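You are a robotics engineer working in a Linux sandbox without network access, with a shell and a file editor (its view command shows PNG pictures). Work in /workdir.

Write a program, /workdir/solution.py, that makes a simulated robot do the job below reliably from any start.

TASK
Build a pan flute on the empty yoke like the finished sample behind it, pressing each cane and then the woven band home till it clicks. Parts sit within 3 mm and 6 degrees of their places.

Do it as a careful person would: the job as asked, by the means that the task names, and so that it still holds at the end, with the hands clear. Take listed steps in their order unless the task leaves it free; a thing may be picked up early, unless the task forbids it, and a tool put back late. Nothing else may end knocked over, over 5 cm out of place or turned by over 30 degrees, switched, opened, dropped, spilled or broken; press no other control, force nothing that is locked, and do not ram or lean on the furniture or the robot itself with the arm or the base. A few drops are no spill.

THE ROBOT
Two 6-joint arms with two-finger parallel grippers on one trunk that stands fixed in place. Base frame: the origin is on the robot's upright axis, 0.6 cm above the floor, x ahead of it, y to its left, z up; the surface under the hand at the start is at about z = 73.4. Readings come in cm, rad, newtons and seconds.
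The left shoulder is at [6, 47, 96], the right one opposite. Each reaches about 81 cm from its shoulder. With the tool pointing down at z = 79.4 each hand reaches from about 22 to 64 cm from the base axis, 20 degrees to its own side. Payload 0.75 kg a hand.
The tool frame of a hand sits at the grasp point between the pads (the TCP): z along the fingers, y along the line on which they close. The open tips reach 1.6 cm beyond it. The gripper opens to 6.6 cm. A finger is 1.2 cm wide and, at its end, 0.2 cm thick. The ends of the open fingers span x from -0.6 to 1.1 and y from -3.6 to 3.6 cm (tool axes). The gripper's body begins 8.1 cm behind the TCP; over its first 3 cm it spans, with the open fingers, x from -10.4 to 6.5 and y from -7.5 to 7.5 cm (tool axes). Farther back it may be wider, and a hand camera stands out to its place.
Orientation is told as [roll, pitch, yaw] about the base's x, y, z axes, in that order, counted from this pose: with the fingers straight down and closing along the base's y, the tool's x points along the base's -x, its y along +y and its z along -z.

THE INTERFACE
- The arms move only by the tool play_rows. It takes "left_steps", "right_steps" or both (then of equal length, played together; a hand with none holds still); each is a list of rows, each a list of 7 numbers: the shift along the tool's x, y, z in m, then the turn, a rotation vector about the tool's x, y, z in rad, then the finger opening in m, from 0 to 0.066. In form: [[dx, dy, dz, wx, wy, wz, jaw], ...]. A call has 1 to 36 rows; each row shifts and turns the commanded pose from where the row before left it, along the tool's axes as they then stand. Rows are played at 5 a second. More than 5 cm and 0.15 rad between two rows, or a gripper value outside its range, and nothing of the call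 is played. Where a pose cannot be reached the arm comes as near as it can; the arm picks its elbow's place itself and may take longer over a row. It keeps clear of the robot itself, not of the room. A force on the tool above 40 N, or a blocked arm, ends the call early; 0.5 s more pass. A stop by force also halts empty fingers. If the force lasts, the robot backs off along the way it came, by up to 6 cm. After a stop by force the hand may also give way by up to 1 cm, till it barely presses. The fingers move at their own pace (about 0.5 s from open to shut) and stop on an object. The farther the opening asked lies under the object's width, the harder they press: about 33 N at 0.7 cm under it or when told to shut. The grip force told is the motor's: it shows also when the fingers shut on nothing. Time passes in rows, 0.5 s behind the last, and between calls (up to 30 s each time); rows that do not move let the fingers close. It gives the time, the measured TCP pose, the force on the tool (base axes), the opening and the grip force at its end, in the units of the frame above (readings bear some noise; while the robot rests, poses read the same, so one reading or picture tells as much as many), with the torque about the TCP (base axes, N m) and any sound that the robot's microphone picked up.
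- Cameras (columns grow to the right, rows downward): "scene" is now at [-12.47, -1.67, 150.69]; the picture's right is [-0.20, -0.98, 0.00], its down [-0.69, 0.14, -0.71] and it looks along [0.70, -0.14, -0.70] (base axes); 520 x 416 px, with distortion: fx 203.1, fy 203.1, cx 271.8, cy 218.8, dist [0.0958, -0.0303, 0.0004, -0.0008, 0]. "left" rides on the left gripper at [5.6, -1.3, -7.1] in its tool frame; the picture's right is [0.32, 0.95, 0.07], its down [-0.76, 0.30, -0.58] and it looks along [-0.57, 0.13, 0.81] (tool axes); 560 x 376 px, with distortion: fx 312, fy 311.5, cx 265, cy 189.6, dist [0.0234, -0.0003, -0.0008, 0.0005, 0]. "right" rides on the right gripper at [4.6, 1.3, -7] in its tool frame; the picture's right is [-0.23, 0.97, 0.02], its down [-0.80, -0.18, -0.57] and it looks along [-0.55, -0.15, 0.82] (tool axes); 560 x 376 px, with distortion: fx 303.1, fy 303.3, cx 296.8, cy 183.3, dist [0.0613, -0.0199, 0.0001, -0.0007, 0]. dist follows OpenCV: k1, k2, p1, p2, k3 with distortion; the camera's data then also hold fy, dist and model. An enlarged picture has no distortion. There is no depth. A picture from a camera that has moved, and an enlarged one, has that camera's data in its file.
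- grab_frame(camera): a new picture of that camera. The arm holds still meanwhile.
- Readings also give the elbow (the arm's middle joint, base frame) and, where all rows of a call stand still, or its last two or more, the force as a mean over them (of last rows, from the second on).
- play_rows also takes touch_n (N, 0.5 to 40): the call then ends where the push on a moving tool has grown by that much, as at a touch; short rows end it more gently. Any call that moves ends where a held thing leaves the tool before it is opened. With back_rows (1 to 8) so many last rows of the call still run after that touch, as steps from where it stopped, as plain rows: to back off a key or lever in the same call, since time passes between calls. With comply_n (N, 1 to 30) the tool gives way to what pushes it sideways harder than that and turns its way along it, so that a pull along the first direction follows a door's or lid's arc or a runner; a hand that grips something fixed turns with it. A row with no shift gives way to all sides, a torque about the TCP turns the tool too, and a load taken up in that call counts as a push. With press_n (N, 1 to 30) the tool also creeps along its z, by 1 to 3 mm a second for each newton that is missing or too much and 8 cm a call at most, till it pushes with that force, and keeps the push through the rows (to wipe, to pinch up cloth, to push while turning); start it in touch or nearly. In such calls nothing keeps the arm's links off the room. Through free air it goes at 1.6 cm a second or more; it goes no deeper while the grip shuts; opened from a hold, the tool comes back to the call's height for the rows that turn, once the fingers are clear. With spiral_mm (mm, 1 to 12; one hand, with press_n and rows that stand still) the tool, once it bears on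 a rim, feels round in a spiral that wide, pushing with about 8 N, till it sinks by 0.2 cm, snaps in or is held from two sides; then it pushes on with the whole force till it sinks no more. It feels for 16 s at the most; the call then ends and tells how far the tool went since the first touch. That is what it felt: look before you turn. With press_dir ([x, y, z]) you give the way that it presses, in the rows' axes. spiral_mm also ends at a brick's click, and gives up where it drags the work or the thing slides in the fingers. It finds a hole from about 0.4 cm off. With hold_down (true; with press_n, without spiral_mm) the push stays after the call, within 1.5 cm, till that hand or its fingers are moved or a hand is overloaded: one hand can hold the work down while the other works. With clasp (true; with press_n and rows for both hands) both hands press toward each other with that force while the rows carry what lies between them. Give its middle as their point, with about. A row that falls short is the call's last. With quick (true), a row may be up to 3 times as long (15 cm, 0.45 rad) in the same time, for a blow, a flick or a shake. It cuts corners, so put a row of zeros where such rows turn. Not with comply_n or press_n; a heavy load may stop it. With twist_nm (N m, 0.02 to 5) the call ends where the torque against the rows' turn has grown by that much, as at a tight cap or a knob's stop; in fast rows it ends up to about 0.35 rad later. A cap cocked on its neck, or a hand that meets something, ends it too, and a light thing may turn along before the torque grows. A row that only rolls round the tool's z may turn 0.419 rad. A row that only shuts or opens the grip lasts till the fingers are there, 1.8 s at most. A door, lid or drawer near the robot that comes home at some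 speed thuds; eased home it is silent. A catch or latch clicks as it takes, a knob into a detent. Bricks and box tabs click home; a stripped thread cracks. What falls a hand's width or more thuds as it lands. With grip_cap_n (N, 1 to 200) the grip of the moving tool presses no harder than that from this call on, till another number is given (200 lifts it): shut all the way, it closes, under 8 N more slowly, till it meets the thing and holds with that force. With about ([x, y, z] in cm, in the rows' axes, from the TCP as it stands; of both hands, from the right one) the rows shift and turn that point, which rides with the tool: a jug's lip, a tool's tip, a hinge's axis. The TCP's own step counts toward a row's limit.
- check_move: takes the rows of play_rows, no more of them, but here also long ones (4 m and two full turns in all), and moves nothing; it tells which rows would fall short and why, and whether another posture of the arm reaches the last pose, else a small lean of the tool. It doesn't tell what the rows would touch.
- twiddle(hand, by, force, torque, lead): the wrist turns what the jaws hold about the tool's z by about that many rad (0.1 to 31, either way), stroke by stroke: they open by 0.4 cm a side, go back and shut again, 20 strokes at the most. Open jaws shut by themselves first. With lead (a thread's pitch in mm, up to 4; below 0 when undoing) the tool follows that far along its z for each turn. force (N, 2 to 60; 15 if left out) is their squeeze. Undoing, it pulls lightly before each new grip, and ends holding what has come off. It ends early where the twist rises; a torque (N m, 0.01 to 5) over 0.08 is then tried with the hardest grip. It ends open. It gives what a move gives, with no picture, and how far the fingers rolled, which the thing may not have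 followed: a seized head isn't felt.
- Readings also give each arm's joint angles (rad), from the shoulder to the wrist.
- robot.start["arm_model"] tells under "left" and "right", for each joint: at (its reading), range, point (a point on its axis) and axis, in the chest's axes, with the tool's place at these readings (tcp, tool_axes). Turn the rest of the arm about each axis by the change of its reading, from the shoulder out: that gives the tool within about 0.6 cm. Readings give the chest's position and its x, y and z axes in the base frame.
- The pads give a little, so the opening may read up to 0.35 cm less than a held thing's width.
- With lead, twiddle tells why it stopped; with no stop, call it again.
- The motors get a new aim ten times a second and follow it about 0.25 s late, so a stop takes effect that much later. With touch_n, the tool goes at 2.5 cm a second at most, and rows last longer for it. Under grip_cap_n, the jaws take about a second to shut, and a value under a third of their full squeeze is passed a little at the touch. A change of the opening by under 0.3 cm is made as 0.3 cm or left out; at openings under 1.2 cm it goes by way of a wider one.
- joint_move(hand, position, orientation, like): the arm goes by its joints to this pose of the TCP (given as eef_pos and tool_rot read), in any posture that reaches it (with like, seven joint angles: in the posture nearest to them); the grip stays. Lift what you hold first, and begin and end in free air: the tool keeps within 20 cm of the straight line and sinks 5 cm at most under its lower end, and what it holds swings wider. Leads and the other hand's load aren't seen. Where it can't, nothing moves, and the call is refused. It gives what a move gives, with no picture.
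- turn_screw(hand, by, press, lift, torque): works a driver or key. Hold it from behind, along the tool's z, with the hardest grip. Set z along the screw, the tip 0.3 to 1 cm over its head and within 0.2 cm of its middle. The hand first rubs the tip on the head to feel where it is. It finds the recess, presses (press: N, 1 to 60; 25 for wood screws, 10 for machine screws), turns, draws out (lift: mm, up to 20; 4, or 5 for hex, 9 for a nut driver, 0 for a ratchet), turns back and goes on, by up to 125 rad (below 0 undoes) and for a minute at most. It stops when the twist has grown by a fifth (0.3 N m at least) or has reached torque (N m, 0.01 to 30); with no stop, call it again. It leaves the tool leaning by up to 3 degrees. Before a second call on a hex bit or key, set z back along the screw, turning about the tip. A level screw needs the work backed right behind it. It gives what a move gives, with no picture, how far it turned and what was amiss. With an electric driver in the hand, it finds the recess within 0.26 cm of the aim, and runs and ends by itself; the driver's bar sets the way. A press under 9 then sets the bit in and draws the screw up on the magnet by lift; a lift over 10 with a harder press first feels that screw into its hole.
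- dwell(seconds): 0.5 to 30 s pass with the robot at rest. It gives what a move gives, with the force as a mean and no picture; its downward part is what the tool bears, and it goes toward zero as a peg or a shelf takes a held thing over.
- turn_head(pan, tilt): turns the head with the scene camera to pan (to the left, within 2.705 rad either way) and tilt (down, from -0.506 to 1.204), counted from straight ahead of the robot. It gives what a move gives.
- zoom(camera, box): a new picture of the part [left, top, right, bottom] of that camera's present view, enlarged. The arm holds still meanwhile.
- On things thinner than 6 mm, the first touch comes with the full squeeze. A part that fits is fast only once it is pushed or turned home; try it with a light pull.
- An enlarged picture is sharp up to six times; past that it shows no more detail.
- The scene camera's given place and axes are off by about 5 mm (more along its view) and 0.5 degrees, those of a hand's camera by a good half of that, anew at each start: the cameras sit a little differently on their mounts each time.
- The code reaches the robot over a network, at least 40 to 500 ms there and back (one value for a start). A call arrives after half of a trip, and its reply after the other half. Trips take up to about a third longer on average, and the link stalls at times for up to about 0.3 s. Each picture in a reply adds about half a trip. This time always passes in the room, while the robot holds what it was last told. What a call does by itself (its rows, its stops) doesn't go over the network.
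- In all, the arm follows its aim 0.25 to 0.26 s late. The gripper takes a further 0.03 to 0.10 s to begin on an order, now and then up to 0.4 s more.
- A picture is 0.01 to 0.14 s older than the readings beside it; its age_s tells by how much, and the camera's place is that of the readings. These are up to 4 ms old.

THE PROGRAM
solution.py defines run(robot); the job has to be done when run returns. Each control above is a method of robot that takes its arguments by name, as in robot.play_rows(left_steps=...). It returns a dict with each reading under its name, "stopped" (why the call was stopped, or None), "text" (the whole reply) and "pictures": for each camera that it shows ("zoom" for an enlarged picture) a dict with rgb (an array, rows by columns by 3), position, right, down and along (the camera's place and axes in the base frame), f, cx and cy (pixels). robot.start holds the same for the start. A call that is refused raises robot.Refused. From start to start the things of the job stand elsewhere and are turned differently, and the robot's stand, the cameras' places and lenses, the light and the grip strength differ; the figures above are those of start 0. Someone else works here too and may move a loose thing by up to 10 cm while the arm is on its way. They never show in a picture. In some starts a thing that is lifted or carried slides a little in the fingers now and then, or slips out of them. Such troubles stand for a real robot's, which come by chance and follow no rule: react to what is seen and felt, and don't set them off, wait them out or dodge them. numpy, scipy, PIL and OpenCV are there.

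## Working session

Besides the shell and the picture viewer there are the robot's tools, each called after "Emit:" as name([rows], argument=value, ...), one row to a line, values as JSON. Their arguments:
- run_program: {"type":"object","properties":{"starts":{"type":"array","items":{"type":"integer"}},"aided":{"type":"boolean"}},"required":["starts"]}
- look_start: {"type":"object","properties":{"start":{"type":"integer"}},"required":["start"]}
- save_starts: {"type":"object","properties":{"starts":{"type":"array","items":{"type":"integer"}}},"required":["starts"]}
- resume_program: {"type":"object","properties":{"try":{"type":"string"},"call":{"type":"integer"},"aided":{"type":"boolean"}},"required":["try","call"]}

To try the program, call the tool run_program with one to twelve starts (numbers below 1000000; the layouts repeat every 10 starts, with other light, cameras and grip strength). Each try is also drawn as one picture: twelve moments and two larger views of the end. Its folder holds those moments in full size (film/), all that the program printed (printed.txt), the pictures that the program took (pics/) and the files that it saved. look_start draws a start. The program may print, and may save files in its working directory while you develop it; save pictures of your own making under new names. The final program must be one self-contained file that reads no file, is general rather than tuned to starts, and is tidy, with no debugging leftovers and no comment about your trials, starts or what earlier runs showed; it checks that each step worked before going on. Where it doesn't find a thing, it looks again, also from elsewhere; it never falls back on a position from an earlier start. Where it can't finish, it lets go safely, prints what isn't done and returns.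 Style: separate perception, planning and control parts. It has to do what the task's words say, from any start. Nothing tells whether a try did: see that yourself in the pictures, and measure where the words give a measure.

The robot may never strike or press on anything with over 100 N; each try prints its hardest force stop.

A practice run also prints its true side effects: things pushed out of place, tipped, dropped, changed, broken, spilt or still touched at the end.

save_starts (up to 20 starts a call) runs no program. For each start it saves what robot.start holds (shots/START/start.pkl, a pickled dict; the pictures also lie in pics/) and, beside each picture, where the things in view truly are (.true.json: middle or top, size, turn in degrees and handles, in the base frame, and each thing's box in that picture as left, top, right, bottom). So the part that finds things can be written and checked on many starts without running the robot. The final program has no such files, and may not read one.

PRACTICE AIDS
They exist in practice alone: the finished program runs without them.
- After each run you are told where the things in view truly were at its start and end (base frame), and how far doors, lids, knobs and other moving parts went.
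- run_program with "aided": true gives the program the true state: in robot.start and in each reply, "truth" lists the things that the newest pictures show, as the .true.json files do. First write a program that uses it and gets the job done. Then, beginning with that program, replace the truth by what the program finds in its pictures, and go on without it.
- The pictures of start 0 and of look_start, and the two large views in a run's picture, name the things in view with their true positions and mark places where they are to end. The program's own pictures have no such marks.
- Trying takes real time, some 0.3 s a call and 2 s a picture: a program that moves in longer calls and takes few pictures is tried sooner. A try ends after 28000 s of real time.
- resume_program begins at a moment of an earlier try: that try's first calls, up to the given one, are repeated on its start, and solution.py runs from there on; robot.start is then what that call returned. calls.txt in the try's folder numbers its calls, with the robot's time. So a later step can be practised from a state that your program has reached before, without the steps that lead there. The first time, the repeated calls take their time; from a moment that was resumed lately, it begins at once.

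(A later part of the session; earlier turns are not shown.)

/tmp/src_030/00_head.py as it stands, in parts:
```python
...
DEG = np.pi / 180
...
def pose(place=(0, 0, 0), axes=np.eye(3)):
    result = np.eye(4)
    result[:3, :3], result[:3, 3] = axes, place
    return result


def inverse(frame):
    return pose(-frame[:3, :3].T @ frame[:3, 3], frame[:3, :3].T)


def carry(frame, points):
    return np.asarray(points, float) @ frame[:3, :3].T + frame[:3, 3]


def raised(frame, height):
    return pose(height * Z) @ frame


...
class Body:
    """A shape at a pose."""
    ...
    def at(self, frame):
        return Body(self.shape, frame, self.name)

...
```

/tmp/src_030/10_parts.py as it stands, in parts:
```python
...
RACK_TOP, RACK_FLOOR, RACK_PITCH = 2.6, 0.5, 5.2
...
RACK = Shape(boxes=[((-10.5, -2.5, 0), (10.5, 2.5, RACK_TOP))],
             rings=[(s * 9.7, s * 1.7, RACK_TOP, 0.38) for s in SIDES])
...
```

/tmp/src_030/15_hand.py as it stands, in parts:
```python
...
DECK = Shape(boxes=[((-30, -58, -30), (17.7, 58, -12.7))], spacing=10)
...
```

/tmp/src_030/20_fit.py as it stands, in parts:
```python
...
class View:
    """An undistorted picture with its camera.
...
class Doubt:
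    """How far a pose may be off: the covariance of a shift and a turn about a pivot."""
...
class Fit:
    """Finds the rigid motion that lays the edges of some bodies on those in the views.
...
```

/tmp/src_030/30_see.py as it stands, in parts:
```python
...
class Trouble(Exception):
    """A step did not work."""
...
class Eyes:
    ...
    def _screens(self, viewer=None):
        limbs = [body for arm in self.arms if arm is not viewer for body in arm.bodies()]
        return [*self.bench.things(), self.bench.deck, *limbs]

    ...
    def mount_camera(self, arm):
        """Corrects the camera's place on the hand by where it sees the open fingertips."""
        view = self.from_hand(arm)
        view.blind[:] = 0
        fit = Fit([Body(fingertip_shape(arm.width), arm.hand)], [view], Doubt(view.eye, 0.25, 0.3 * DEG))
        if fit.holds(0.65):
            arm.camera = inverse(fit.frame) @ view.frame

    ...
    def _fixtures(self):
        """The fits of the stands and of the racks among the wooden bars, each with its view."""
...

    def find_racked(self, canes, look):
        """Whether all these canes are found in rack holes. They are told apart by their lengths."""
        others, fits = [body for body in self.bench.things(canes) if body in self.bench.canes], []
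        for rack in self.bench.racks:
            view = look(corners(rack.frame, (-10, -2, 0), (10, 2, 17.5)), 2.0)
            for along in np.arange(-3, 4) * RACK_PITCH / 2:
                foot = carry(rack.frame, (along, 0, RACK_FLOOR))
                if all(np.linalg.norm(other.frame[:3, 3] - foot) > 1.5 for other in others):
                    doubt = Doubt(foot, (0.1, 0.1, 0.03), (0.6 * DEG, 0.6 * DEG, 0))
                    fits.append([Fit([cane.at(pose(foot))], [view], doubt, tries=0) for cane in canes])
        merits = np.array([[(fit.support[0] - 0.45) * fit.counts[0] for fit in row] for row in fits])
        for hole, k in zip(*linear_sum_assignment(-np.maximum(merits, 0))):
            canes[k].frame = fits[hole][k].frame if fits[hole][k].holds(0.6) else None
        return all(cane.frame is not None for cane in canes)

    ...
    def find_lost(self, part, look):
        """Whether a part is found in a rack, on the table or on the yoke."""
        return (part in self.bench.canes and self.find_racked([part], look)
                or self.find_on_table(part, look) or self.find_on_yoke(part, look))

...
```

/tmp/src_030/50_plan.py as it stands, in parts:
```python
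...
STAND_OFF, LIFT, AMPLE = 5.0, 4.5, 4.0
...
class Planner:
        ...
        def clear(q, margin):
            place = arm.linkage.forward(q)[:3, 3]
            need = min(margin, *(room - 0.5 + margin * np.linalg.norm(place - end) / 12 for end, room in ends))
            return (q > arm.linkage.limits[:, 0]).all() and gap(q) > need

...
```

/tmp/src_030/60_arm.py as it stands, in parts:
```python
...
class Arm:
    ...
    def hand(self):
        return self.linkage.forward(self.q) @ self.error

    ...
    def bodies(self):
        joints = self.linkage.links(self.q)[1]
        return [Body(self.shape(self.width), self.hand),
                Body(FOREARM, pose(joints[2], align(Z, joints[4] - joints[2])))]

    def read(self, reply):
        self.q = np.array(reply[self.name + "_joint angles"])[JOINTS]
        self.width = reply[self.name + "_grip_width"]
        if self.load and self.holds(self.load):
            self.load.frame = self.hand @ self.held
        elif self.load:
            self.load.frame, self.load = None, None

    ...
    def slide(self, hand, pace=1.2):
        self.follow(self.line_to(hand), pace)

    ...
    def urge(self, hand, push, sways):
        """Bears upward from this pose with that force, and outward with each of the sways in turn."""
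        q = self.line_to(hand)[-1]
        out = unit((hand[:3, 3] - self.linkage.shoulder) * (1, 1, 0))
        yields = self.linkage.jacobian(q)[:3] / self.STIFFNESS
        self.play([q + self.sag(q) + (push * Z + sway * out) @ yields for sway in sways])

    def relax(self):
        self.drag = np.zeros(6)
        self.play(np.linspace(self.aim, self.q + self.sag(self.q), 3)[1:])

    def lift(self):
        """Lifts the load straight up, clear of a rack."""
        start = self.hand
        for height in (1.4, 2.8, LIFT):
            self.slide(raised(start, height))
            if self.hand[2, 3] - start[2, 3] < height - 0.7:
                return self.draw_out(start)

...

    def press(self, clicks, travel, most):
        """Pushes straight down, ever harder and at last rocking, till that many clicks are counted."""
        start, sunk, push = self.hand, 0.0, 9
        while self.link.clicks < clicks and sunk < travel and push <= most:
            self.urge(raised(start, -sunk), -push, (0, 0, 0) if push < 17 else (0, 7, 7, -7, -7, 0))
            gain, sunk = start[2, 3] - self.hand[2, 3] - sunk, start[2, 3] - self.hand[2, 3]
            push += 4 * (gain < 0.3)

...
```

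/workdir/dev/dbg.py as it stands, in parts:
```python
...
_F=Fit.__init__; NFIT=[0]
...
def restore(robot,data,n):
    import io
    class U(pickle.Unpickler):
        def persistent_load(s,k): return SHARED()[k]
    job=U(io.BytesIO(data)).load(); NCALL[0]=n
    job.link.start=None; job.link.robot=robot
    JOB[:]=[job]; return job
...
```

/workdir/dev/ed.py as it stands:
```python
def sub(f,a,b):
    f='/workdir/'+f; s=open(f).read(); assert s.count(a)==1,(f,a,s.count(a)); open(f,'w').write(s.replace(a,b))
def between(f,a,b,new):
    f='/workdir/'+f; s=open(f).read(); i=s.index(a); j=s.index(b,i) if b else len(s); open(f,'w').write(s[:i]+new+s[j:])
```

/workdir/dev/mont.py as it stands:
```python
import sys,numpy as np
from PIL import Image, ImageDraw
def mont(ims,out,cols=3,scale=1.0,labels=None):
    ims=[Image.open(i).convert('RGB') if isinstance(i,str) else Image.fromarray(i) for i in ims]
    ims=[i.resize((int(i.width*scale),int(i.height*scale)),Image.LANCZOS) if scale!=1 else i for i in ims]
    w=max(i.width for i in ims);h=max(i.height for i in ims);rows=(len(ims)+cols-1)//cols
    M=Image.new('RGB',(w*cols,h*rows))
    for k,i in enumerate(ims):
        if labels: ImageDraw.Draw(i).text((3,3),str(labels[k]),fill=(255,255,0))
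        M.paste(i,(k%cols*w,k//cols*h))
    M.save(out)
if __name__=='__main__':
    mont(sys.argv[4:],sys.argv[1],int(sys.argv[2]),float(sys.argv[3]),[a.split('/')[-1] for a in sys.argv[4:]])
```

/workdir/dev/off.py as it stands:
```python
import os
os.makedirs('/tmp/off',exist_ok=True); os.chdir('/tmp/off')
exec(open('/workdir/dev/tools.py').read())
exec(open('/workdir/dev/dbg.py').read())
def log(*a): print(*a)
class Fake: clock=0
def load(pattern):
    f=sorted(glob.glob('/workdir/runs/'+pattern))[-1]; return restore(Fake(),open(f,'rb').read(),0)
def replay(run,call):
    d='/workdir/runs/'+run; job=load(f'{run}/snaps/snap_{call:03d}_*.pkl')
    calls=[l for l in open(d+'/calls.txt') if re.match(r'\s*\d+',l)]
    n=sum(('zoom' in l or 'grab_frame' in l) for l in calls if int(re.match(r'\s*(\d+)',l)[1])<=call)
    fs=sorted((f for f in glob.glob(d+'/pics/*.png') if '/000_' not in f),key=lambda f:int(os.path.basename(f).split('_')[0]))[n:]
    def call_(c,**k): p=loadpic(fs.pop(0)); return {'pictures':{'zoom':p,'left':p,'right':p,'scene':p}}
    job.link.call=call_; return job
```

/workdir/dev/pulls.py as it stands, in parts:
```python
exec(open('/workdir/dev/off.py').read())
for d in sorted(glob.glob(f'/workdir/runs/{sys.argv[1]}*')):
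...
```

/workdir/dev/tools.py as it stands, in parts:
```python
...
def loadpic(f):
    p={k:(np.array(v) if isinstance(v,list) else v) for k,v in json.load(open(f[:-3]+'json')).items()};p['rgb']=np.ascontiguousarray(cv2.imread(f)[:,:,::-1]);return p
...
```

```bash
cd /workdir && grep -n "TROUBLE" runs/030_*/dbg.txt | cut -c1-160
```

```text
runs/030_start124/dbg.txt:72:[74] TROUBLE the red cane is stuck
runs/030_start124/dbg.txt:98:[97] TROUBLE the red cane is not where it was
runs/030_start124/dbg.txt:123:[115] TROUBLE the red cane is not where it was
runs/030_start124/dbg.txt:148:[133] TROUBLE the red cane is not where it was
runs/030_start124/dbg.txt:173:[151] TROUBLE the red cane is not where it was
```

```bash
cd /workdir && sed -n 24,48p runs/030_start124/dbg.txt | cut -c1-200; echo ...; sed -n 66,100p runs/030_start124/dbg.txt | cut -c1-200; echo ...; sed -n 190,225p runs/030_start124/dbg.txt | cut -c1-200
```

```text
[31] > travel right  t=67
[32] SNAP red
[32] > mount red cane t=73
[32] > fetch red cane t=73
[32]    transfer right red cane 0.71 at [-0.  -0.  10.5] lean 60 az -49 q [ 0.73  0.88  1.26 -1.16  1.34  2.09]
[32] > pick right red cane  t=73
[32] > travel right   t=73
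[34]     fit 11 find_hand  11 sup [0.78] [514] step [ 0.27 -0.02  0.03] [ 0.21 -0.01 -0.02]
[34]     fit 12 sight red cane 1 sup [0.88] [177] step [-0.01 -0.01  0.09] [ 0.76  0.75 -0.  ]
[35]    slide right miss mm [-2.55 -2.46 -2.63] deg [-0.57  0.73 -0.09] F [-7. -5.  1.] w 3.91
[36]    slide right miss mm [1.07 0.51 0.05] deg [ 0.14 -0.18  0.16] F [-6. -6.  1.] w 3.91
[37]    grip right 0.0 -> 1.71 33.1
[38]    slide right miss mm [ -1.07   0.14 -14.58] deg [0.16 0.94 0.12] F [  8.   5. -14.] w 1.74
[39]    urge 21 right miss mm [-0.82  0.13  0.27] deg [ 0.41  0.51 -0.12] F [ -1.  -2. -19.] w 1.74
[40]    urge 21 right miss mm [-0.9  -0.18  0.3 ] deg [ 0.3   0.48 -0.17] F [  0.  -1. -18.] w 1.72
[41]    urge 21 right miss mm [-0.61  0.01  0.59] deg [ 0.33  0.4  -0.22] F [ -3.  -2. -19.] w 1.72
[42]    urge 21 right miss mm [-0.43  0.04  0.67] deg [ 0.33  0.32 -0.3 ] F [ -2.  -2. -18.] w 1.72
[43]    urge 21 right miss mm [ 3.2  -2.5  21.09] deg [-0.23 -1.79 -1.15] F [-5. -2.  0.] w 1.71
[44]    urge 21 right miss mm [ 2.85 -3.4  -0.49] deg [-0.77 -0.63 -0.71] F [  7.   7. -11.] w 1.69
[45]    urge 21 right miss mm [ 2.99 -3.29  1.05] deg [-0.76 -0.64 -0.65] F [  7.   7. -11.] w 1.69
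[46]    urge 21 right miss mm [ 2.99 -3.29  0.  ] deg [-0.76 -0.64 -0.65] F [  8.   7. -12.] w 1.69
[47]    urge 21 right miss mm [ 2.99 -3.29  0.  ] deg [-0.82 -0.56 -0.59] F [  8.   8. -11.] w 1.69
[48]    urge 21 right miss mm [ 2.78 -3.46  1.05] deg [-0.78 -0.61 -0.71] F [  7.   7. -16.] w 1.69
[49]    urge 21 right miss mm [ 2.85 -3.41  0.53] deg [-0.77 -0.62 -0.68] F [  8.   8. -17.] w 1.69
[50]    urge 21 right miss mm [ 2.85 -3.41  0.  ] deg [-0.84 -0.54 -0.62] F [  8.   7. -18.] w 1.69
...
[68]    urge 21 right miss mm [ 3.68 -2.8   0.75] deg [-0.73 -0.7  -0.36] F [  8.   6. -17.] w 1.69
[69]    urge 21 right miss mm [ 3.32 -3.11 -0.53] deg [-0.8  -0.61 -0.36] F [ 10.   9. -17.] w 1.69
[70]    urge 21 right miss mm [ 3.38 -3.06  0.53] deg [-0.83 -0.58 -0.3 ] F [ 10.   8. -17.] w 1.69
[71]    urge 21 right miss mm [ 3.5  -2.97  1.05] deg [-0.76 -0.67 -0.3 ] F [ 10.   8. -17.] w 1.69
[72]    urge 21 right miss mm [ 3.86 -2.67  0.54] deg [-0.75 -0.68 -0.25] F [ 10.   8. -17.] w 1.69
[73]    urge 21 right miss mm [ 3.75 -2.87  1.19] deg [-0.8  -0.68 -0.28] F [ 10.   7. -18.] w 1.69
[74] TROUBLE the red cane is stuck
[74] > recover t=327
[74] > park t=327
[75] > release left t=328
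[76]    grip left 7.44 -> 6.59 0.1
[77] > release right t=331
[78]    grip right 2.54 -> 2.51 0.2
[79]    slide right miss mm [ 0.29 -0.38  0.42] deg [ 0.17  0.09 -0.22] F [ 0. -0. -3.] w 2.51
[79] > travel left  t=334
[81] > travel right  t=336
[84]     fit 13 find_again red cane 1 sup [0.87] [359] step [ 0.75 -0.18  0.98] [-0.97  0.2   0.02]
[85]     fit 14 find_again orange cane 1 sup [0.9] [320] step [ 0.05  0.03 -0.03] [ 0.1  -0.16 -0.  ]
[86]     fit 15 find_again yellow cane 1 sup [0.86] [290] step [ 0.05 -0.02 -0.04] [-0.01 -0.07  0.  ]
[87]     fit 16 find_again green cane 1 sup [0.87] [273] step [ 0.05  0.01 -0.05] [ 0.03 -0.01 -0.  ]
[88]     fit 17 find_again teal cane 1 sup [0.86] [251] step [ 0.03  0.02 -0.03] [ 0.1  -0.14  0.  ]
[89]     fit 18 find_again blue cane 1 sup [0.86] [228] step [ 0.05 -0.03 -0.04] [-0.03 -0.17  0.  ]
[90]     fit 19 find_again purple cane 1 sup [0.84] [206] step [ 0.03  0.01 -0.02] [ 0.12 -0.3  -0.  ]
[91]     fit 20 find_again band 1 sup [0.85] [882] step [-0.04  0.01  0.05] [-0.19  0.5   0.07]
[91] SNAP red
[91] > mount red cane t=342
[95] > fetch red cane t=342
[95]    transfer right red cane 0.71 at [-0.  -0.  10.5] lean 61 az -39 q [ 0.68  0.84  1.37 -1.3   1.15  2.09]
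[95] > pick right red cane  t=342
[95] > travel right   t=342
[97]     fit 21 find_hand  11 sup [0.79] [431] step [ 0.16 -0.13 -0.04] [-0.02  0.08 -0.13]
[97]     fit 22 sight red cane 1 sup [0.65] [173] step [-1.89  0.45  0.25] [-1.58 -0.31  0.  ]
[97] TROUBLE the red cane is not where it was
[97] > recover t=355
[97] > park t=355
...
[167] SNAP red
[167] > mount red cane t=437
[167] > fetch red cane t=437
[167]    transfer right red cane 0.71 at [-0.  -0.  10.5] lean 59 az -39 q [ 0.69  0.8   1.38 -1.24  1.16  2.04]
[167] > pick right red cane  t=437
[167] > travel right   t=437
[169]     fit 61 find_hand  11 sup [0.8] [375] step [ 0.18 -0.03  0.38] [ 0.89  0.31 -0.13]
[169]     fit 62 sight red cane 1 sup [0.88] [176] step [-1.15  0.37  0.4 ] [-0.78 -1.25  0.02]
[170]    slide right miss mm [-1.5  -2.3  -2.63] deg [-0.37  0.26 -0.27] F [1. 0. 2.] w 3.91
[171]    slide right miss mm [1.63 0.67 1.74] deg [ 0.07 -0.19  0.03] F [-2. -0. -3.] w 3.91
[172]    slide right miss mm [ 0.37 -0.61  1.3 ] deg [-0.15 -0.02 -0.06] F [ 6.  4. -3.] w 3.91
[173]    grip right 0.0 -> 1.69 32.6
[174]    slide right miss mm [ -2.9    0.35 -13.78] deg [ 0.05  1.05 -0.36] F [ 4.  1. -8.] w 1.72
[175]    urge 21 right miss mm [-1.23  0.88  1.89] deg [ 0.76 -0.15 -0.8 ] F [  0.  -0. -16.] w 1.71
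[176]    urge 21 right miss mm [-0.75  0.92  0.55] deg [ 0.62 -0.27 -0.67] F [  0.   0. -19.] w 1.74
[177]    urge 21 right miss mm [-0.39  0.94  0.41] deg [ 0.52 -0.36 -0.57] F [ -0.   1. -19.] w 1.74
[178]    urge 21 right miss mm [0.08 0.99 0.55] deg [ 0.38 -0.49 -0.44] F [  3.   2. -19.] w 1.72
[179]    urge 21 right miss mm [0.44 1.02 0.41] deg [ 0.27 -0.58 -0.34] F [  3.   3. -18.] w 1.72
[180]    urge 21 right miss mm [0.67 1.03 0.28] deg [ 0.12 -0.58 -0.21] F [  3.   3. -18.] w 1.72
[181]    urge 21 right miss mm [0.95 0.9  0.49] deg [-0.06 -0.64 -0.13] F [  2.   4. -17.] w 1.72
[182]    urge 21 right miss mm [ 7.58  4.58 28.98] deg [ 0.45 -3.61  0.38] F [-2. -1. -3.] w 1.71
[183]    urge 21 right miss mm [ 7.34  3.79 30.01] deg [ 0.31 -3.87  0.61] F [ 0.  1. -4.] w 1.71
[184] > insert red cane  t=492
[184] > bring right   left t=492
[184] > travel right  t=492
[185] > post_helper t=499
[185] > travel left  t=499
[187]     fit 63 find_hand  11 sup [0.77] [2717] step [ 0.03  0.14 -0.24] [ 0.11 -0.46 -0.22]
[189]     fit 66 watch red cane 1 sup [0.86 0.82] [346, 348] step [ 0.   -0.38  0.22] [-0.87 -0.82 -0.09]
[189]     fit 67 watch red cane 1 sup [0.86 0.82] [346, 348] step [ 0.   -0.38  0.22] [-0.87 -0.83 -0.15]
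[189]     fit 68 watch red cane 1 sup [0.86 0.82] [344, 349] step [-0.   -0.38  0.23] [-0.92 -0.82  2.56]
[189]    WATCH mm [15.97  2.26 71.53] tilt [-1.03 -1.17] yaw -160.0 pinch [ 0.3 -0.2 10.3] f 68
[189] > enter red cane  t=503
[189] > guide   t=503
[190]    slide right miss mm [ 1.9  -3.14 -3.17] deg [-0.55  0.28 -0.2 ] F [2. 1. 2.] w 1.71
[194]     fit 71 watch red cane 1 sup [0.89 0.82] [354, 364] step [-0.08  0.01 -0.03] [-0.02  0.09  0.05]
```

```bash
cd /workdir && for s in 125 135 124; do awk '/mount orange/{f=1} f&&/transfer/{print} f&&/WATCH/{print; exit}' runs/030_start$s/dbg.txt | cut -c1-150; done; for s in 123 133; do awk '/mount red/{f=1} f&&/transfer/{print} f&&/WATCH/{print; exit}' runs/030_start$s/dbg.txt | cut -c1-150; done; sed -n 80,120p dev/dbg.py; cat dev/ed.py
```

```text
[98]    transfer right orange cane none
[98]    transfer right orange cane 0.66 at [ 0.  -0.   7.8] lean 60 az 110 q [ 0.62  0.86  1.35  1.23  1.08 -2.08]
[98]    transfer left orange cane 0.69 at [-0.   0.  10.5] lean 70 az 0 q [ 0.57  0.56  2.01 -2.21  0.77  2.76]
[135]    WATCH mm [   4.14 -136.03   10.49] tilt [ 2.43 -1.52] yaw -20.4 pinch [ 0.3 -0.1 10.9] f 39
[294]    transfer left orange cane 0.68 at [ 0.  -0.  10.5] lean 50 az -100 q [-0.11  0.85  1.2   0.94  1.44 -2.05]
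[336]    WATCH mm [-15.64  -2.26  57.99] tilt [0.92 0.08] yaw 99.8 pinch [ 0.2 -0.4 11.2] f 128
[212]    transfer right orange cane none
[212]    transfer right orange cane 0.72 at [ 0.   0.  10.5] lean 60 az 111 q [ 0.6   0.84  1.35  1.19  1.14 -2.02]
[212]    transfer left orange cane 0.73 at [-0.   0.   7.8] lean 60 az -8 q [ 0.55  0.62  1.97 -2.5   0.58  2.68]
[250]    WATCH mm [   7.38 -138.3    12.67] tilt [ 3.28 -1.18] yaw -0.2 pinch [ 0.  -0.1  8.1] f 84
[33]    transfer right red cane 0.59 at [ 0.  -0.  10.5] lean 50 az -40 q [ 0.68  0.79  1.29 -1.01  1.07  1.86]
[89]    WATCH mm [17.53  2.23 67.97] tilt [-2.02 -0.02] yaw -169.9 pinch [ 0.1 -0.  10.6] f 18
[337]    transfer left red cane none
[337]    transfer left red cane 0.95 at [-0.  -0.   7.8] lean 60 az -109 q [ 0.68  0.82  1.43  1.23  1.04 -2.11]
[337]    transfer left red cane none
[337]    transfer right red cane 0.86 at [-0.  -0.   7.8] lean 60 az 101 q [ 0.2   0.88  1.28  1.13  1.23 -2.11]
[383]    WATCH mm [  81.64 -146.68   14.16] tilt [-2.11  0.39] yaw 100.3 pinch [-0.1 -0.   7.8] f 148
def restore(robot,data,n):
    import io
    class U(pickle.Unpickler):
        def persistent_load(s,k): return SHARED()[k]
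    job=U(io.BytesIO(data)).load(); NCALL[0]=n
    job.link.start=None; job.link.robot=robot
    JOB[:]=[job]; return job
def resume(robot,pattern):
    import glob,os
    f=glob.glob(pattern.replace('S',os.getcwd().split('start')[-1].split('_')[0]))[0]
    return restore(robot,open(f,'rb').read(),int(f.split('snap_')[1][:3]))
wrap(Eyes,'inspect',lambda s,r,p,w:log('   INSPECT',p.name,r,10*(m:=inverse(s.bench.seat(p))@p.frame)[:3,3],'tilt',m[:2,2]/DEG,'f',NFIT[0],'clicks',s.link.clicks,truth(s.link.robot,p.name.split()[0].replace('band','woven'))))
_P=Arm.press
def _press(s,*a,**k):
    h=s.hand; n=NCALL[0]; r=_P(s,*a,**k); log('   PRESS calls',NCALL[0]-n,'moved',10*(s.hand-h)[:3,3]); return r
Arm.press=_press

wrap(Arm,'play',lambda s,r,*a,**k: JOB and snapshot(JOB[0],'a'))
def truth(robot,word):
    t=robot.last.get('truth') or []
    t=t.get('things',t) if isinstance(t,dict) else t
    return [(x['centre'],x['tilt'],x['foot_top_z']) for x in t if word in x['name']]
def sub(f,a,b):
    f='/workdir/'+f; s=open(f).read(); assert s.count(a)==1,(f,a,s.count(a)); open(f,'w').write(s.replace(a,b))
def between(f,a,b,new):
    f='/workdir/'+f; s=open(f).read(); i=s.index(a); j=s.index(b,i) if b else len(s); open(f,'w').write(s[:i]+new+s[j:])
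```

```bash
cd /workdir && cat > /tmp/e1.py <<'EOF'
exec(open('/workdir/dev/ed.py').read())
between('src/60_arm.py','    def lift(self):','    def press(self','''    def rises(self, hand):
        """Slides up to the pose, and tells whether the hand got there."""
        self.slide(hand)
        return self.hand[2, 3] > hand[2, 3] - 0.7

    def lift(self):
        """Lifts the load straight up, clear of a rack."""
        start, rest = self.hand, self.load.frame
        if not all(self.rises(raised(start, height)) for height in (1.4, 2.8, LIFT)) and not self.draw_out(start):
            self.held = inverse(self.hand) @ rest
            raise Trouble(f"the {self.load.name} is stuck")

    def draw_out(self, start):
        """Whether a load that sits tight creeps out under a pull that the grip can bear.

        The hand leaps up when the load comes free, but also when the grip slides, so a light lift follows.
        """
        for patience in range(90):
            height = self.hand[2, 3] - start[2, 3]
            self.urge(raised(start, height), 21, np.zeros(min(4 + 3 * patience, 36)))
            if self.hand[2, 3] - start[2, 3] > max(height + 0.6, LIFT - 1.4):
                self.relax()
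                if self.rises(raised(self.hand, 1.4)):
                    slid = max(height - (RACK_TOP - RACK_FLOOR), 0)
                    self.held = inverse(self.hand) @ raised(self.load.frame, -slid)
                    return True
        return False

''')
sub('src/30_see.py','''    def find_racked(self, canes, look):
        """Whether all these canes are found in rack holes. They are told apart by their lengths."""''','''    def find_racked(self, canes, look, drawn=0.0):
        """Whether all these canes are found in rack holes, about so far drawn out. Their lengths tell them apart."""''')
sub('src/30_see.py','''foot = carry(rack.frame, (along, 0, RACK_FLOOR))
                if all(np.linalg.norm(other.frame[:3, 3] - foot) > 1.5 for other in others):
                    doubt = Doubt(foot, (0.1, 0.1, 0.03), (0.6 * DEG, 0.6 * DEG, 0))
                    fits.append([Fit([cane.at(pose(foot))], [view], doubt, tries=0) for cane in canes])''','''foot = carry(rack.frame, (along, 0, RACK_FLOOR + drawn))
                if all(np.linalg.norm(other.frame[:2, 3] - foot[:2]) > 1.5 for other in others):
                    doubt = Doubt(foot, (0.1, 0.1, 0.03 + drawn), (0.6 * DEG, 0.6 * DEG, 0))
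                    fits.append([Fit([cane.at(pose(foot))], [view], doubt, int(2000 * drawn)) for cane in canes])''')
sub('src/30_see.py','self.find_racked([part], look)\n','self.find_racked([part], look, drawn=1.0)\n')
EOF
python3 /tmp/e1.py && ls runs/030_start124/snaps | sed -n 60,80p | tr '\n' ' '
cat > /tmp/t1.py <<'EOF'
exec(open('/workdir/dev/off.py').read())
job=replay('030_start124',91)
red=job.bench.canes[0]
print(red.frame)
for n,v in job.eyes.whole.items(): pass
print(job.eyes.find_lost(red,job.eyes.from_head), red.frame[:3,3], job.bench.table)
j2=load('030_start124/snaps/snap_037_a.pkl'); print(j2.bench.canes[0].frame[:3,3])
j2=load('030_start124/snaps/snap_172_a.pkl'); print(j2.bench.canes[0].frame[:3,3])
EOF
python3 /tmp/t1.py
```

```text
snap_080_a.pkl snap_082_a.pkl snap_091_red.pkl snap_096_a.pkl snap_098_a.pkl snap_099_a.pkl snap_100_a.pkl snap_101_a.pkl snap_102_a.pkl snap_104_a.pkl snap_113_red.pkl snap_114_a.pkl snap_116_a.pkl snap_117_a.pkl snap_118_a.pkl snap_119_a.pkl snap_120_a.pkl snap_122_a.pkl snap_131_red.pkl snap_132_a.pkl snap_134_a.pkl None
True [ 56.17 -26.09  74.6 ] 72.28522640159848
[ 56.07 -26.    72.9 ]
[ 56.36 -26.27  73.68]
```

```bash
cd /workdir && head -30 runs/030_start124/calls.txt | cut -c1-110; ls runs/030_start124/snaps | head -12 | tr '\n' ' '; ls runs/030_start124/pics | head -30 | tr '\n' ' '; cat dev/tools.py
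```

```text
1 3.5 s play_rows
2 4.5 s joint_move
3 4.7 s grab_frame
4 8.7 s play_rows
5 9.7 s joint_move
6 9.9 s grab_frame
7 10.4 s zoom
8 11.0 s zoom
9 12.4 s zoom
10 13.7 s zoom
11 15.1 s zoom
12 16.6 s zoom
13 17.9 s zoom
14 18.6 s zoom
15 24.5 s play_rows
16 24.8 s grab_frame
17 28.8 s play_rows
18 29.1 s grab_frame
19 33.3 s play_rows
20 33.6 s grab_frame
21 40.5 s play_rows
22 40.8 s grab_frame
23 46.6 s play_rows
24 49.8 s play_rows
25 50.1 s grab_frame
26 54.0 s play_rows
27 54.3 s grab_frame
28 58.6 s play_rows
29 58.8 s grab_frame
30 66.8 s play_rows
snap_001_a.pkl snap_004_a.pkl snap_015_a.pkl snap_017_a.pkl snap_019_a.pkl snap_021_a.pkl snap_023_a.pkl snap_024_a.pkl snap_026_a.pkl snap_028_a.pkl snap_030_a.pkl snap_032_a.pkl 000_left.json 000_left.png 000_right.json 000_right.png 000_scene.json 000_scene.png 003_left.json 003_left.png 007_right.json 007_right.png 008_zoom.json 008_zoom.png 009_zoom.json 009_zoom.png 010_zoom.json 010_zoom.png 011_zoom.json 011_zoom.png 013_zoom.json 013_zoom.png 014_zoom.json 014_zoom.png 015_zoom.json 015_zoom.png 016_zoom.json 016_zoom.png 019_left.json 019_left.png 021_left.json 021_left.png import sys,json,glob,pickle,time
sys.path.insert(0,'/workdir/dev')
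for _f in sorted(glob.glob('/workdir/src/*.py')): exec(compile(open(_f).read(),_f,'exec'))
from mont import mont
np.set_printoptions(precision=3,suppress=True,linewidth=200)
def loadpic(f):
    p={k:(np.array(v) if isinstance(v,list) else v) for k,v in json.load(open(f[:-3]+'json')).items()};p['rgb']=np.ascontiguousarray(cv2.imread(f)[:,:,::-1]);return p
def draw(fit,k=0,S=2,im=None,step=None):
    v=fit.views[k]; step=fit.step if step is None else step
    if im is None: im=cv2.resize(np.clip(v.rgb,0,255).astype('u1'),None,fx=S,fy=S,interpolation=cv2.INTER_CUBIC)
    P,T=fit._visible(v,step)
    if len(P)<2: return im
    px,n,_=fit._linearise(v,P,T,step); o,c=v.edges_near(px,n,1.5)
    for p,oo,cc in zip(px,o,c):
        q=np.rint(((p+.5)*S-.5)*8).astype(int); cv2.circle(im,(int(q[0]),int(q[1])),int(4*S),(0,255,0) if cc>0 and abs(oo)<1 else (255,0,255),-1,cv2.LINE_AA,3)
    return im
def yawpose(p,deg): return pose(p,spin(Z*deg*DEG))
def back(v,px,z):
    d=v.frame[:3,:3]@np.r_[(np.array(px)-v.centre)/v.focal,1]; return v.eye+d*(z-v.eye[2])/d[2]
def rpose(r,h): return pose(r[h+'_eef_pos'],Rotation.from_euler('xyz',r[h+'_tool_rot']).as_matrix()@TOOL_DOWN)
def rq(r,h): return np.array(r[h+'_joint angles'])[JOINTS]
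def linkage(s,h): return Linkage(s['arm_model'][h],pose(s['chest position'],np.transpose(s['chest axes'])))
```

```bash
cd /workdir && cat > /tmp/t2.py <<'EOF'
exec(open('/workdir/dev/off.py').read())
d=sys.argv[1]
job=load(f'{d}/snaps/snap_0[0-3]*_a.pkl') if 0 else None
f=[x for x in sorted(glob.glob(f'/workdir/runs/{d}/snaps/*.pkl')) if not x.endswith('_a.pkl')][0]
job=restore(Fake(),open(f,'rb').read(),0); b=job.bench; e=job.eyes
n=int(f.split('snap_')[1][:3])
zs=[]
for p in sorted(glob.glob(f'/workdir/runs/{d}/pics/0[0-3]*.png')):
    if 'zoom' in p: zs.append(p)
    elif zs: break
zs=zs[-4:-2]
views=[]
for z in zs:
    v=View(loadpic(z)); v.frame=e.whole['scene'].frame; views.append(v)
F=Fit.__init__; rec=[]
def fi(s,*a,**k): _F(s,*a,**k); rec.append(s)
Fit.__init__=fi
out=[]
for c in b.canes:
    was=c.frame; c.frame=None; it=iter(views); rec.clear()
    def look(*a): v=next(it); v.screens=e._screens(); return v
    ok=e.find_racked([c],look,drawn=1.0)
    wrong=max([r.support[0] for r in rec if np.linalg.norm((r.frame-was)[:2,3])>1.5 and r.counts[0]>=40] or [0])
    out.append(f"{'%.1f'%np.linalg.norm((c.frame-was)[:3,3]) if ok else 'NONE'}/{wrong:.2f}")
    c.frame=was
print(d,*out)
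EOF
ls runs | grep ^030 | xargs -P 6 -n 1 python3 /tmp/t2.py 2>&1 | tail -20
```

```text
030_start125 0.1/0.40 0.2/0.30 0.0/0.31 0.1/0.30 0.1/0.26 0.1/0.23 0.1/0.24
030_start124 0.1/0.45 0.1/0.38 0.0/0.38 0.1/0.39 0.1/0.31 0.1/0.35 0.1/0.31
030_start123 0.0/0.45 0.1/0.40 0.0/0.34 0.1/0.33 0.1/0.31 0.1/0.35 0.1/0.34
030_start120 0.1/0.42 0.2/0.33 0.0/0.41 0.1/0.38 0.2/0.32 0.1/0.28 0.1/0.32
030_start121 0.1/0.39 0.2/0.39 0.1/0.33 0.1/0.33 0.2/0.33 0.2/0.34 0.1/0.29
030_start122 0.0/0.41 0.1/0.35 0.1/0.36 0.1/0.36 0.1/0.33 0.1/0.34 0.1/0.34
Traceback (most recent call last):
  File "/tmp/t2.py", line 22, in <module>
    ok=e.find_racked([c],look,drawn=1.0)
  File "/workdir/src/30_see.py", line 207, in find_racked
    view = look(corners(rack.frame, (-10, -2, 0), (10, 2, 17.5)), 2.0)
  File "/tmp/t2.py", line 21, in look
    def look(*a): v=next(it); v.screens=e._screens(); return v
                    ~~~~^^^^
StopIteration
030_start129 0.1/0.44 0.2/0.36 0.0/0.32 0.1/0.38 0.1/0.31 0.1/0.29 0.1/0.32
030_start135 0.1/0.39 0.2/0.37 0.0/0.35 0.1/0.33 0.1/0.34 0.1/0.27 0.1/0.28
030_start127 0.1/0.35 0.1/0.33 0.0/0.34 0.0/0.38 0.1/0.33 0.0/0.30 0.1/0.33
030_start126 0.2/0.40 0.1/0.33 0.0/0.35 0.1/0.37 0.2/0.32 0.1/0.26 0.1/0.26
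030_start133 0.0/0.38 0.2/0.34 0.0/0.33 0.1/0.35 0.1/0.33 0.1/0.32 0.1/0.39
```

```bash
cd /workdir && cat > /tmp/t3.py <<'EOF'
exec(open('/workdir/dev/off.py').read())
for d in sorted(glob.glob('/workdir/runs/0[23][034]_*')):
    fs=[x for x in sorted(glob.glob(f'{d}/snaps/*.pkl')) if not x.endswith('_a.pkl')]
    if not fs: continue
    try: job=restore(Fake(),open(fs[0],'rb').read(),0); b=job.bench
    except Exception as e: continue
    if len(b.racks)!=2 or '128' in d: print(d,len(b.racks),[r.frame[:3,3] for r in b.racks],b.stand.frame[:3,3])
EOF
python3 /tmp/t3.py; ls runs/030_start128/pics | grep png | head -24 | tr '\n' ' '; head -20 runs/030_start128/dbg.txt | cut -c1-150
```

```text
/workdir/runs/030_start128 3 [array([ 55.86, -29.78,  73.17]), array([51.24, 24.01, 73.13]), array([30.28, 60.79, 73.16])] [52.56 -2.97 73.16]
000_left.png 000_right.png 000_scene.png 003_left.png 007_right.png 008_zoom.png 009_zoom.png 010_zoom.png 011_zoom.png 012_zoom.png 014_zoom.png 015_zoom.png 016_zoom.png 017_zoom.png 019_zoom.png 022_left.png 024_left.png 027_left.png 030_left.png 034_right.png 037_right.png 039_right.png 042_right.png 047_right.png [0] > build t=0
[0] > survey t=0
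[3]     fit 1 mount_camera  1 sup [0.92] [150] step [ 0.11 -0.01 -0.21] [ 0.06  0.03 -0.  ]
[6]     fit 2 mount_camera  1 sup [0.91] [150] step [-0.08 -0.31 -0.35] [ 0.12  0.05 -0.31]
[16] > calibrate left t=10
[16] > travel left  t=10
[18]     fit 3 find_hand  13 sup [0.79] [1104] step [0.84 0.55 0.19] [ 1.02 -0.36  0.71]
[18] > travel left  t=26
[20]     fit 4 find_hand  13 sup [0.73] [2390] step [ 0.14 -0.18  0.15] [ 0.1  -0.25 -0.12]
[20] > travel left  t=30
[22]     fit 5 find_hand  13 sup [0.69] [2692] step [ 0.19 -0.12  0.2 ] [0.01 0.3  0.1 ]
[22] > travel left  t=36
[24]     fit 6 find_hand  13 sup [0.75] [1513] step [-0.    0.05 -0.12] [0.05 0.16 0.04]
[24] > travel left  t=44
[25] > calibrate right t=50
[25] > travel right  t=50
[27]     fit 7 find_hand  13 sup [0.8] [1318] step [0.91 0.11 0.2 ] [-0.15 -0.5   0.5 ]
[27] > travel right  t=54
[29]     fit 8 find_hand  13 sup [0.69] [1866] step [0.22 0.13 0.16] [-0.2   0.52 -0.12]
[29] > travel right  t=58
```

```bash
cd /workdir && cd runs/030_start128/pics && python3 /workdir/dev/mont.py /tmp/m.png 3 0.8 000_scene.png 008_zoom.png 009_zoom.png 010_zoom.png 011_zoom.png 012_zoom.png
```

```text
(no output)
```

View /tmp/m.png

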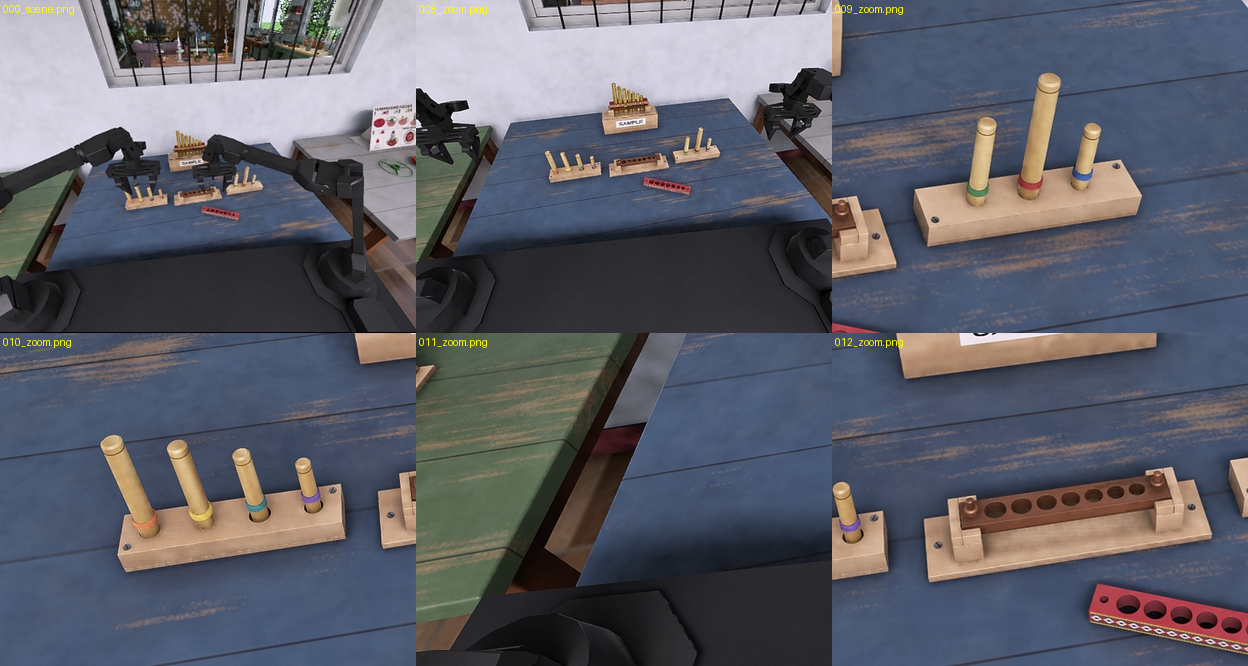

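```bash
cd /workdir && cat > /tmp/t4.py <<'EOF'
exec(open('/workdir/dev/off.py').read())
d=sys.argv[1]
def log(*a): pass
job=replay(d,4); e=job.eyes
if not hasattr(job.bench,'deck'): job.bench.deck=Body(DECK,pose((0,0,96)))
e.mount_camera(job.arms[1])
H=Fit.holds; out=[]
def h(s,share,count=40):
    if share==0.55: out.append(f"{'R' if s.bodies[0].shape is RACK else 'S'}{s.support[0]:.2f}/{s.counts[0]}@{s.frame[0,3]:.0f},{s.frame[1,3]:.0f}")
    return H(s,share,count)
Fit.holds=h
try: e._fixtures()
except Exception as x: out.append('ERR')
print(d[:3]+d[9:],*out)
EOF
ls runs | grep -E '^(030|023|024|026|027)' | xargs -P 6 -n 1 python3 /tmp/t4.py 2>&1 | grep -v '^ ' | sort | tail -60
```

```text
023100 R0.89/308@51,-41 R0.36/308@33,53 R0.88/308@52,13 S0.86/1240@51,-14
023101 R0.88/308@53,-41 R0.89/308@52,13 R0.00/0@34,55 S0.82/395@52,-14
023102 R0.40/283@31,49 R0.90/286@54,10 R0.89/308@56,-44 S0.85/1211@54,-17
023103 R0.54/308@39,65 R0.79/308@58,-30 R0.86/308@58,24 S0.85/1170@57,-3
023104 R0.89/308@56,22 R0.89/308@56,-32 S0.87/1168@55,-5
023105 R0.84/308@60,-16 R0.86/308@60,38 S0.87/1239@59,11
023106 R0.90/308@59,-35 R0.89/308@57,19 R0.51/308@35,56 R0.18/228@27,67 S0.87/1196@57,-8
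023107 R0.91/308@54,11 R0.89/308@56,-43 R0.51/250@33,51 S0.85/1224@54,-16
023108 R0.52/279@32,53 R0.78/308@58,-40 R0.89/287@53,14 S0.83/1223@54,-13
023109 R0.88/308@57,27 R0.83/308@61,-26 S0.84/1171@58,0
023115 R0.88/308@56,23 R0.91/308@56,-31 S0.87/1161@55,-4
023119 R0.00/0@59,27 R0.00/0@62,-28 R0.52/308@36,66 S0.87/1170@58,-1 R0.82/94@53,-26 R0.24/308@67,24 R0.46/308@68,-30 R0.00/0@66,30 R0.19/308@67,-25 R0.38/308@58,25 S0.16/1178@34,72 S0.35/1258@63,23 R0.45/308@62,25 R0.32/308@69,-35 R0.68/308@62,-27
024101 R0.88/308@53,-41 R0.89/308@52,13 R0.00/0@34,55 S0.82/395@52,-14
024102 R0.40/283@31,49 R0.00/0@57,-44 R0.00/0@54,10 S0.85/1211@54,-17 R0.00/0@54,66 R0.00/0@78,52 R0.64/243@63,-50 R0.00/0@62,6 R0.33/308@39,-32 R0.22/282@51,5 R0.15/308@34,47 R0.12/161@22,56 S0.18/1166@52,61 S0.06/1163@49,69 R0.41/308@53,67 R0.35/308@35,-28 R0.00/308@34,50 R0.42/151@55,10 R0.29/308@68,50 R0.46/308@59,3 R0.00/0@35,-26 R0.00/0@18,50
024103 R0.54/308@39,65 R0.79/308@58,-30 R0.86/308@58,24 S0.85/1170@57,-3
024106 R0.90/308@59,-35 R0.89/308@57,19 R0.51/308@34,56 R0.18/228@27,67 S0.87/1196@57,-8
024107 R0.91/308@54,11 R0.89/308@56,-43 R0.51/250@33,51 S0.85/1224@54,-16
024109 R0.88/308@57,27 R0.83/308@61,-26 S0.84/1171@58,0
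024115 R0.88/308@56,23 R0.91/308@56,-31 S0.87/1161@55,-4
024119 R0.00/0@59,27 R0.00/0@62,-28 R0.52/308@36,66 S0.87/1170@58,-1 R0.80/92@52,-26 R0.24/308@65,23 R0.45/308@68,-30 R0.00/0@66,30 R0.17/308@67,-25 R0.39/308@58,26 S0.16/1179@34,72 R0.41/308@58,22 R0.35/308@64,31 R0.31/308@70,-33 R0.54/308@65,-26 R0.43/284@63,19 S0.38/1169@43,65 R0.41/241@70,23 R0.00/0@70,-34 R0.33/308@68,39 R0.72/18@67,-26
0260 R0.87/308@52,-42 R0.87/308@52,12 R0.40/308@33,56 S0.85/1240@51,-15
0261 R0.33/308@34,54 R0.86/308@54,-40 R0.90/308@53,14 S0.86/1233@53,-13
0262 R0.85/308@56,-44 R0.00/0@34,50 R0.00/0@54,10 S0.83/1211@54,-18 R0.00/0@53,64 R0.00/0@78,52 S0.37/1049@29,59 R0.00/0@61,5 R0.30/308@29,-28 R0.43/284@55,16 R0.05/275@32,48 R0.07/231@24,53 S0.10/1168@57,58 R0.30/310@72,57 R0.31/308@44,50 R0.39/308@41,-32 R0.14/308@33,45 R0.36/205@52,10 S0.24/1154@79,51 R0.23/309@63,5 R0.00/0@18,49 R0.55/308@33,-31
0263 R0.84/308@54,-25 R0.87/308@54,29 S0.84/1152@53,2
0264 R0.89/308@56,23 R0.91/308@57,-31 S0.88/1171@55,-4
0265 R0.88/308@57,-21 R0.87/308@57,33 S0.86/1170@56,6
0266 R0.84/308@58,-34 R0.84/308@57,19 R0.00/0@33,60 S0.86/139@57,-8
0268 R0.89/308@57,-29 R0.87/308@53,25 R0.55/222@27,57 S0.87/1191@54,-2
0271 R0.33/308@34,54 R0.86/308@54,-40 R0.90/308@53,14 S0.86/1233@53,-13
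02710 R0.53/308@78,-11 R0.88/308@51,-41 R0.88/308@52,13 S0.84/1241@51,-14
02711 R0.00/0@34,55 R0.00/0@54,-40 R0.90/308@53,14 S0.86/1238@52,-13 R0.00/0@77,56 R0.00/0@62,-47 S0.56/1192@42,-25 R0.00/0@50,58 R0.36/308@54,-41 S0.04/1173@37,57 S0.28/1153@84,56 R0.11/308@66,56 R0.33/224@28,67 R0.18/274@32,65 R0.45/308@73,-14 S0.19/1169@38,57 R0.33/308@82,59 R0.45/308@55,-39 R0.00/0@18,55 R0.22/310@59,-37
02712 R0.88/308@55,-44 R0.34/308@32,50 R0.91/298@54,9 R0.00/0@54,66 S0.82/221@54,-18
02713 R0.88/308@54,30 R0.78/308@54,-24 S0.86/1169@53,3
02715 R0.87/308@56,-30 R0.86/308@56,24 R0.53/308@38,66 S0.87/1158@55,-3
02717 R0.83/308@56,-44 R0.91/308@54,10 S0.85/1228@54,-17
02718 R0.90/287@53,15 R0.88/308@58,-39 R0.00/0@54,-10 R0.00/0@32,54 R0.00/0@26,62 R0.00/0@50,64 R0.25/273@32,61 S0.45/1169@42,-23 S0.01/1162@75,59 S0.00/1094@33,54 R0.48/284@56,-6 S0.05/1226@25,59 R0.27/308@67,62 R0.32/285@44,-24 R0.36/308@56,69 R0.41/267@65,60 S0.06/865@29,54 R0.30/308@59,-12 R0.00/0@78,59 R0.42/308@45,-24 R0.17/186@51,-24
0272 R0.85/308@56,-44 R0.00/0@34,50 R0.00/0@54,10 S0.83/1211@54,-18 R0.00/0@53,64 R0.00/0@78,52 S0.37/1049@29,59 R0.00/0@61,5 R0.16/308@30,-29 R0.41/288@56,10 R0.05/275@32,48 R0.07/231@24,53 S0.09/1168@56,57 R0.32/310@74,58 R0.26/308@37,57 S0.42/1192@38,-38 R0.14/308@33,45 R0.37/206@52,10 R0.30/308@77,54 S0.24/1258@67,6 R0.00/0@18,49 R0.49/308@35,-33
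02720 R0.00/0@52,-42 R0.00/0@34,54 R0.85/308@53,12 S0.85/1244@52,-15 R0.00/0@78,53 R0.00/0@50,56 R0.64/300@51,69
02721 R0.82/308@54,-40 R0.87/308@52,14 R0.36/283@31,52 S0.84/1236@52,-13
0274 R0.89/308@56,23 R0.91/308@57,-31 S0.88/1171@55,-4
030120 R0.90/308@53,12 S0.84/1240@52,-15 R0.89/308@52,-42
030121 R0.39/308@33,53 R0.84/308@55,-41 R0.90/308@54,13 S0.85/1236@53,-14
030122 R0.87/308@56,-43 R0.89/286@54,11 S0.82/1211@54,-16
030123 R0.46/308@37,65 R0.83/308@59,-30 R0.87/308@59,24 S0.85/1170@58,-3
030124 R0.88/308@56,23 R0.88/308@57,-31 S0.88/1169@55,-4
030125 R0.81/308@57,-32 R0.86/308@57,22 S0.86/1168@56,-5
030126 R0.88/308@59,-36 R0.52/299@35,55 R0.88/308@58,18 S0.84/1202@58,-9
030127 R0.91/308@55,10 R0.90/308@56,-44 S0.83/1232@54,-17
030128 R0.91/308@56,-30 R0.90/308@52,24 R0.58/229@28,57 S0.87/1184@53,-3
030129 R0.89/308@57,26 R0.90/308@60,-28 S0.88/1171@58,-1
030133 R0.87/308@54,-24 R0.44/308@34,-66 R0.89/308@53,30 S0.87/1153@53,3
030135 R0.88/308@56,-22 R0.88/308@55,32 S0.85/1169@55,5
```

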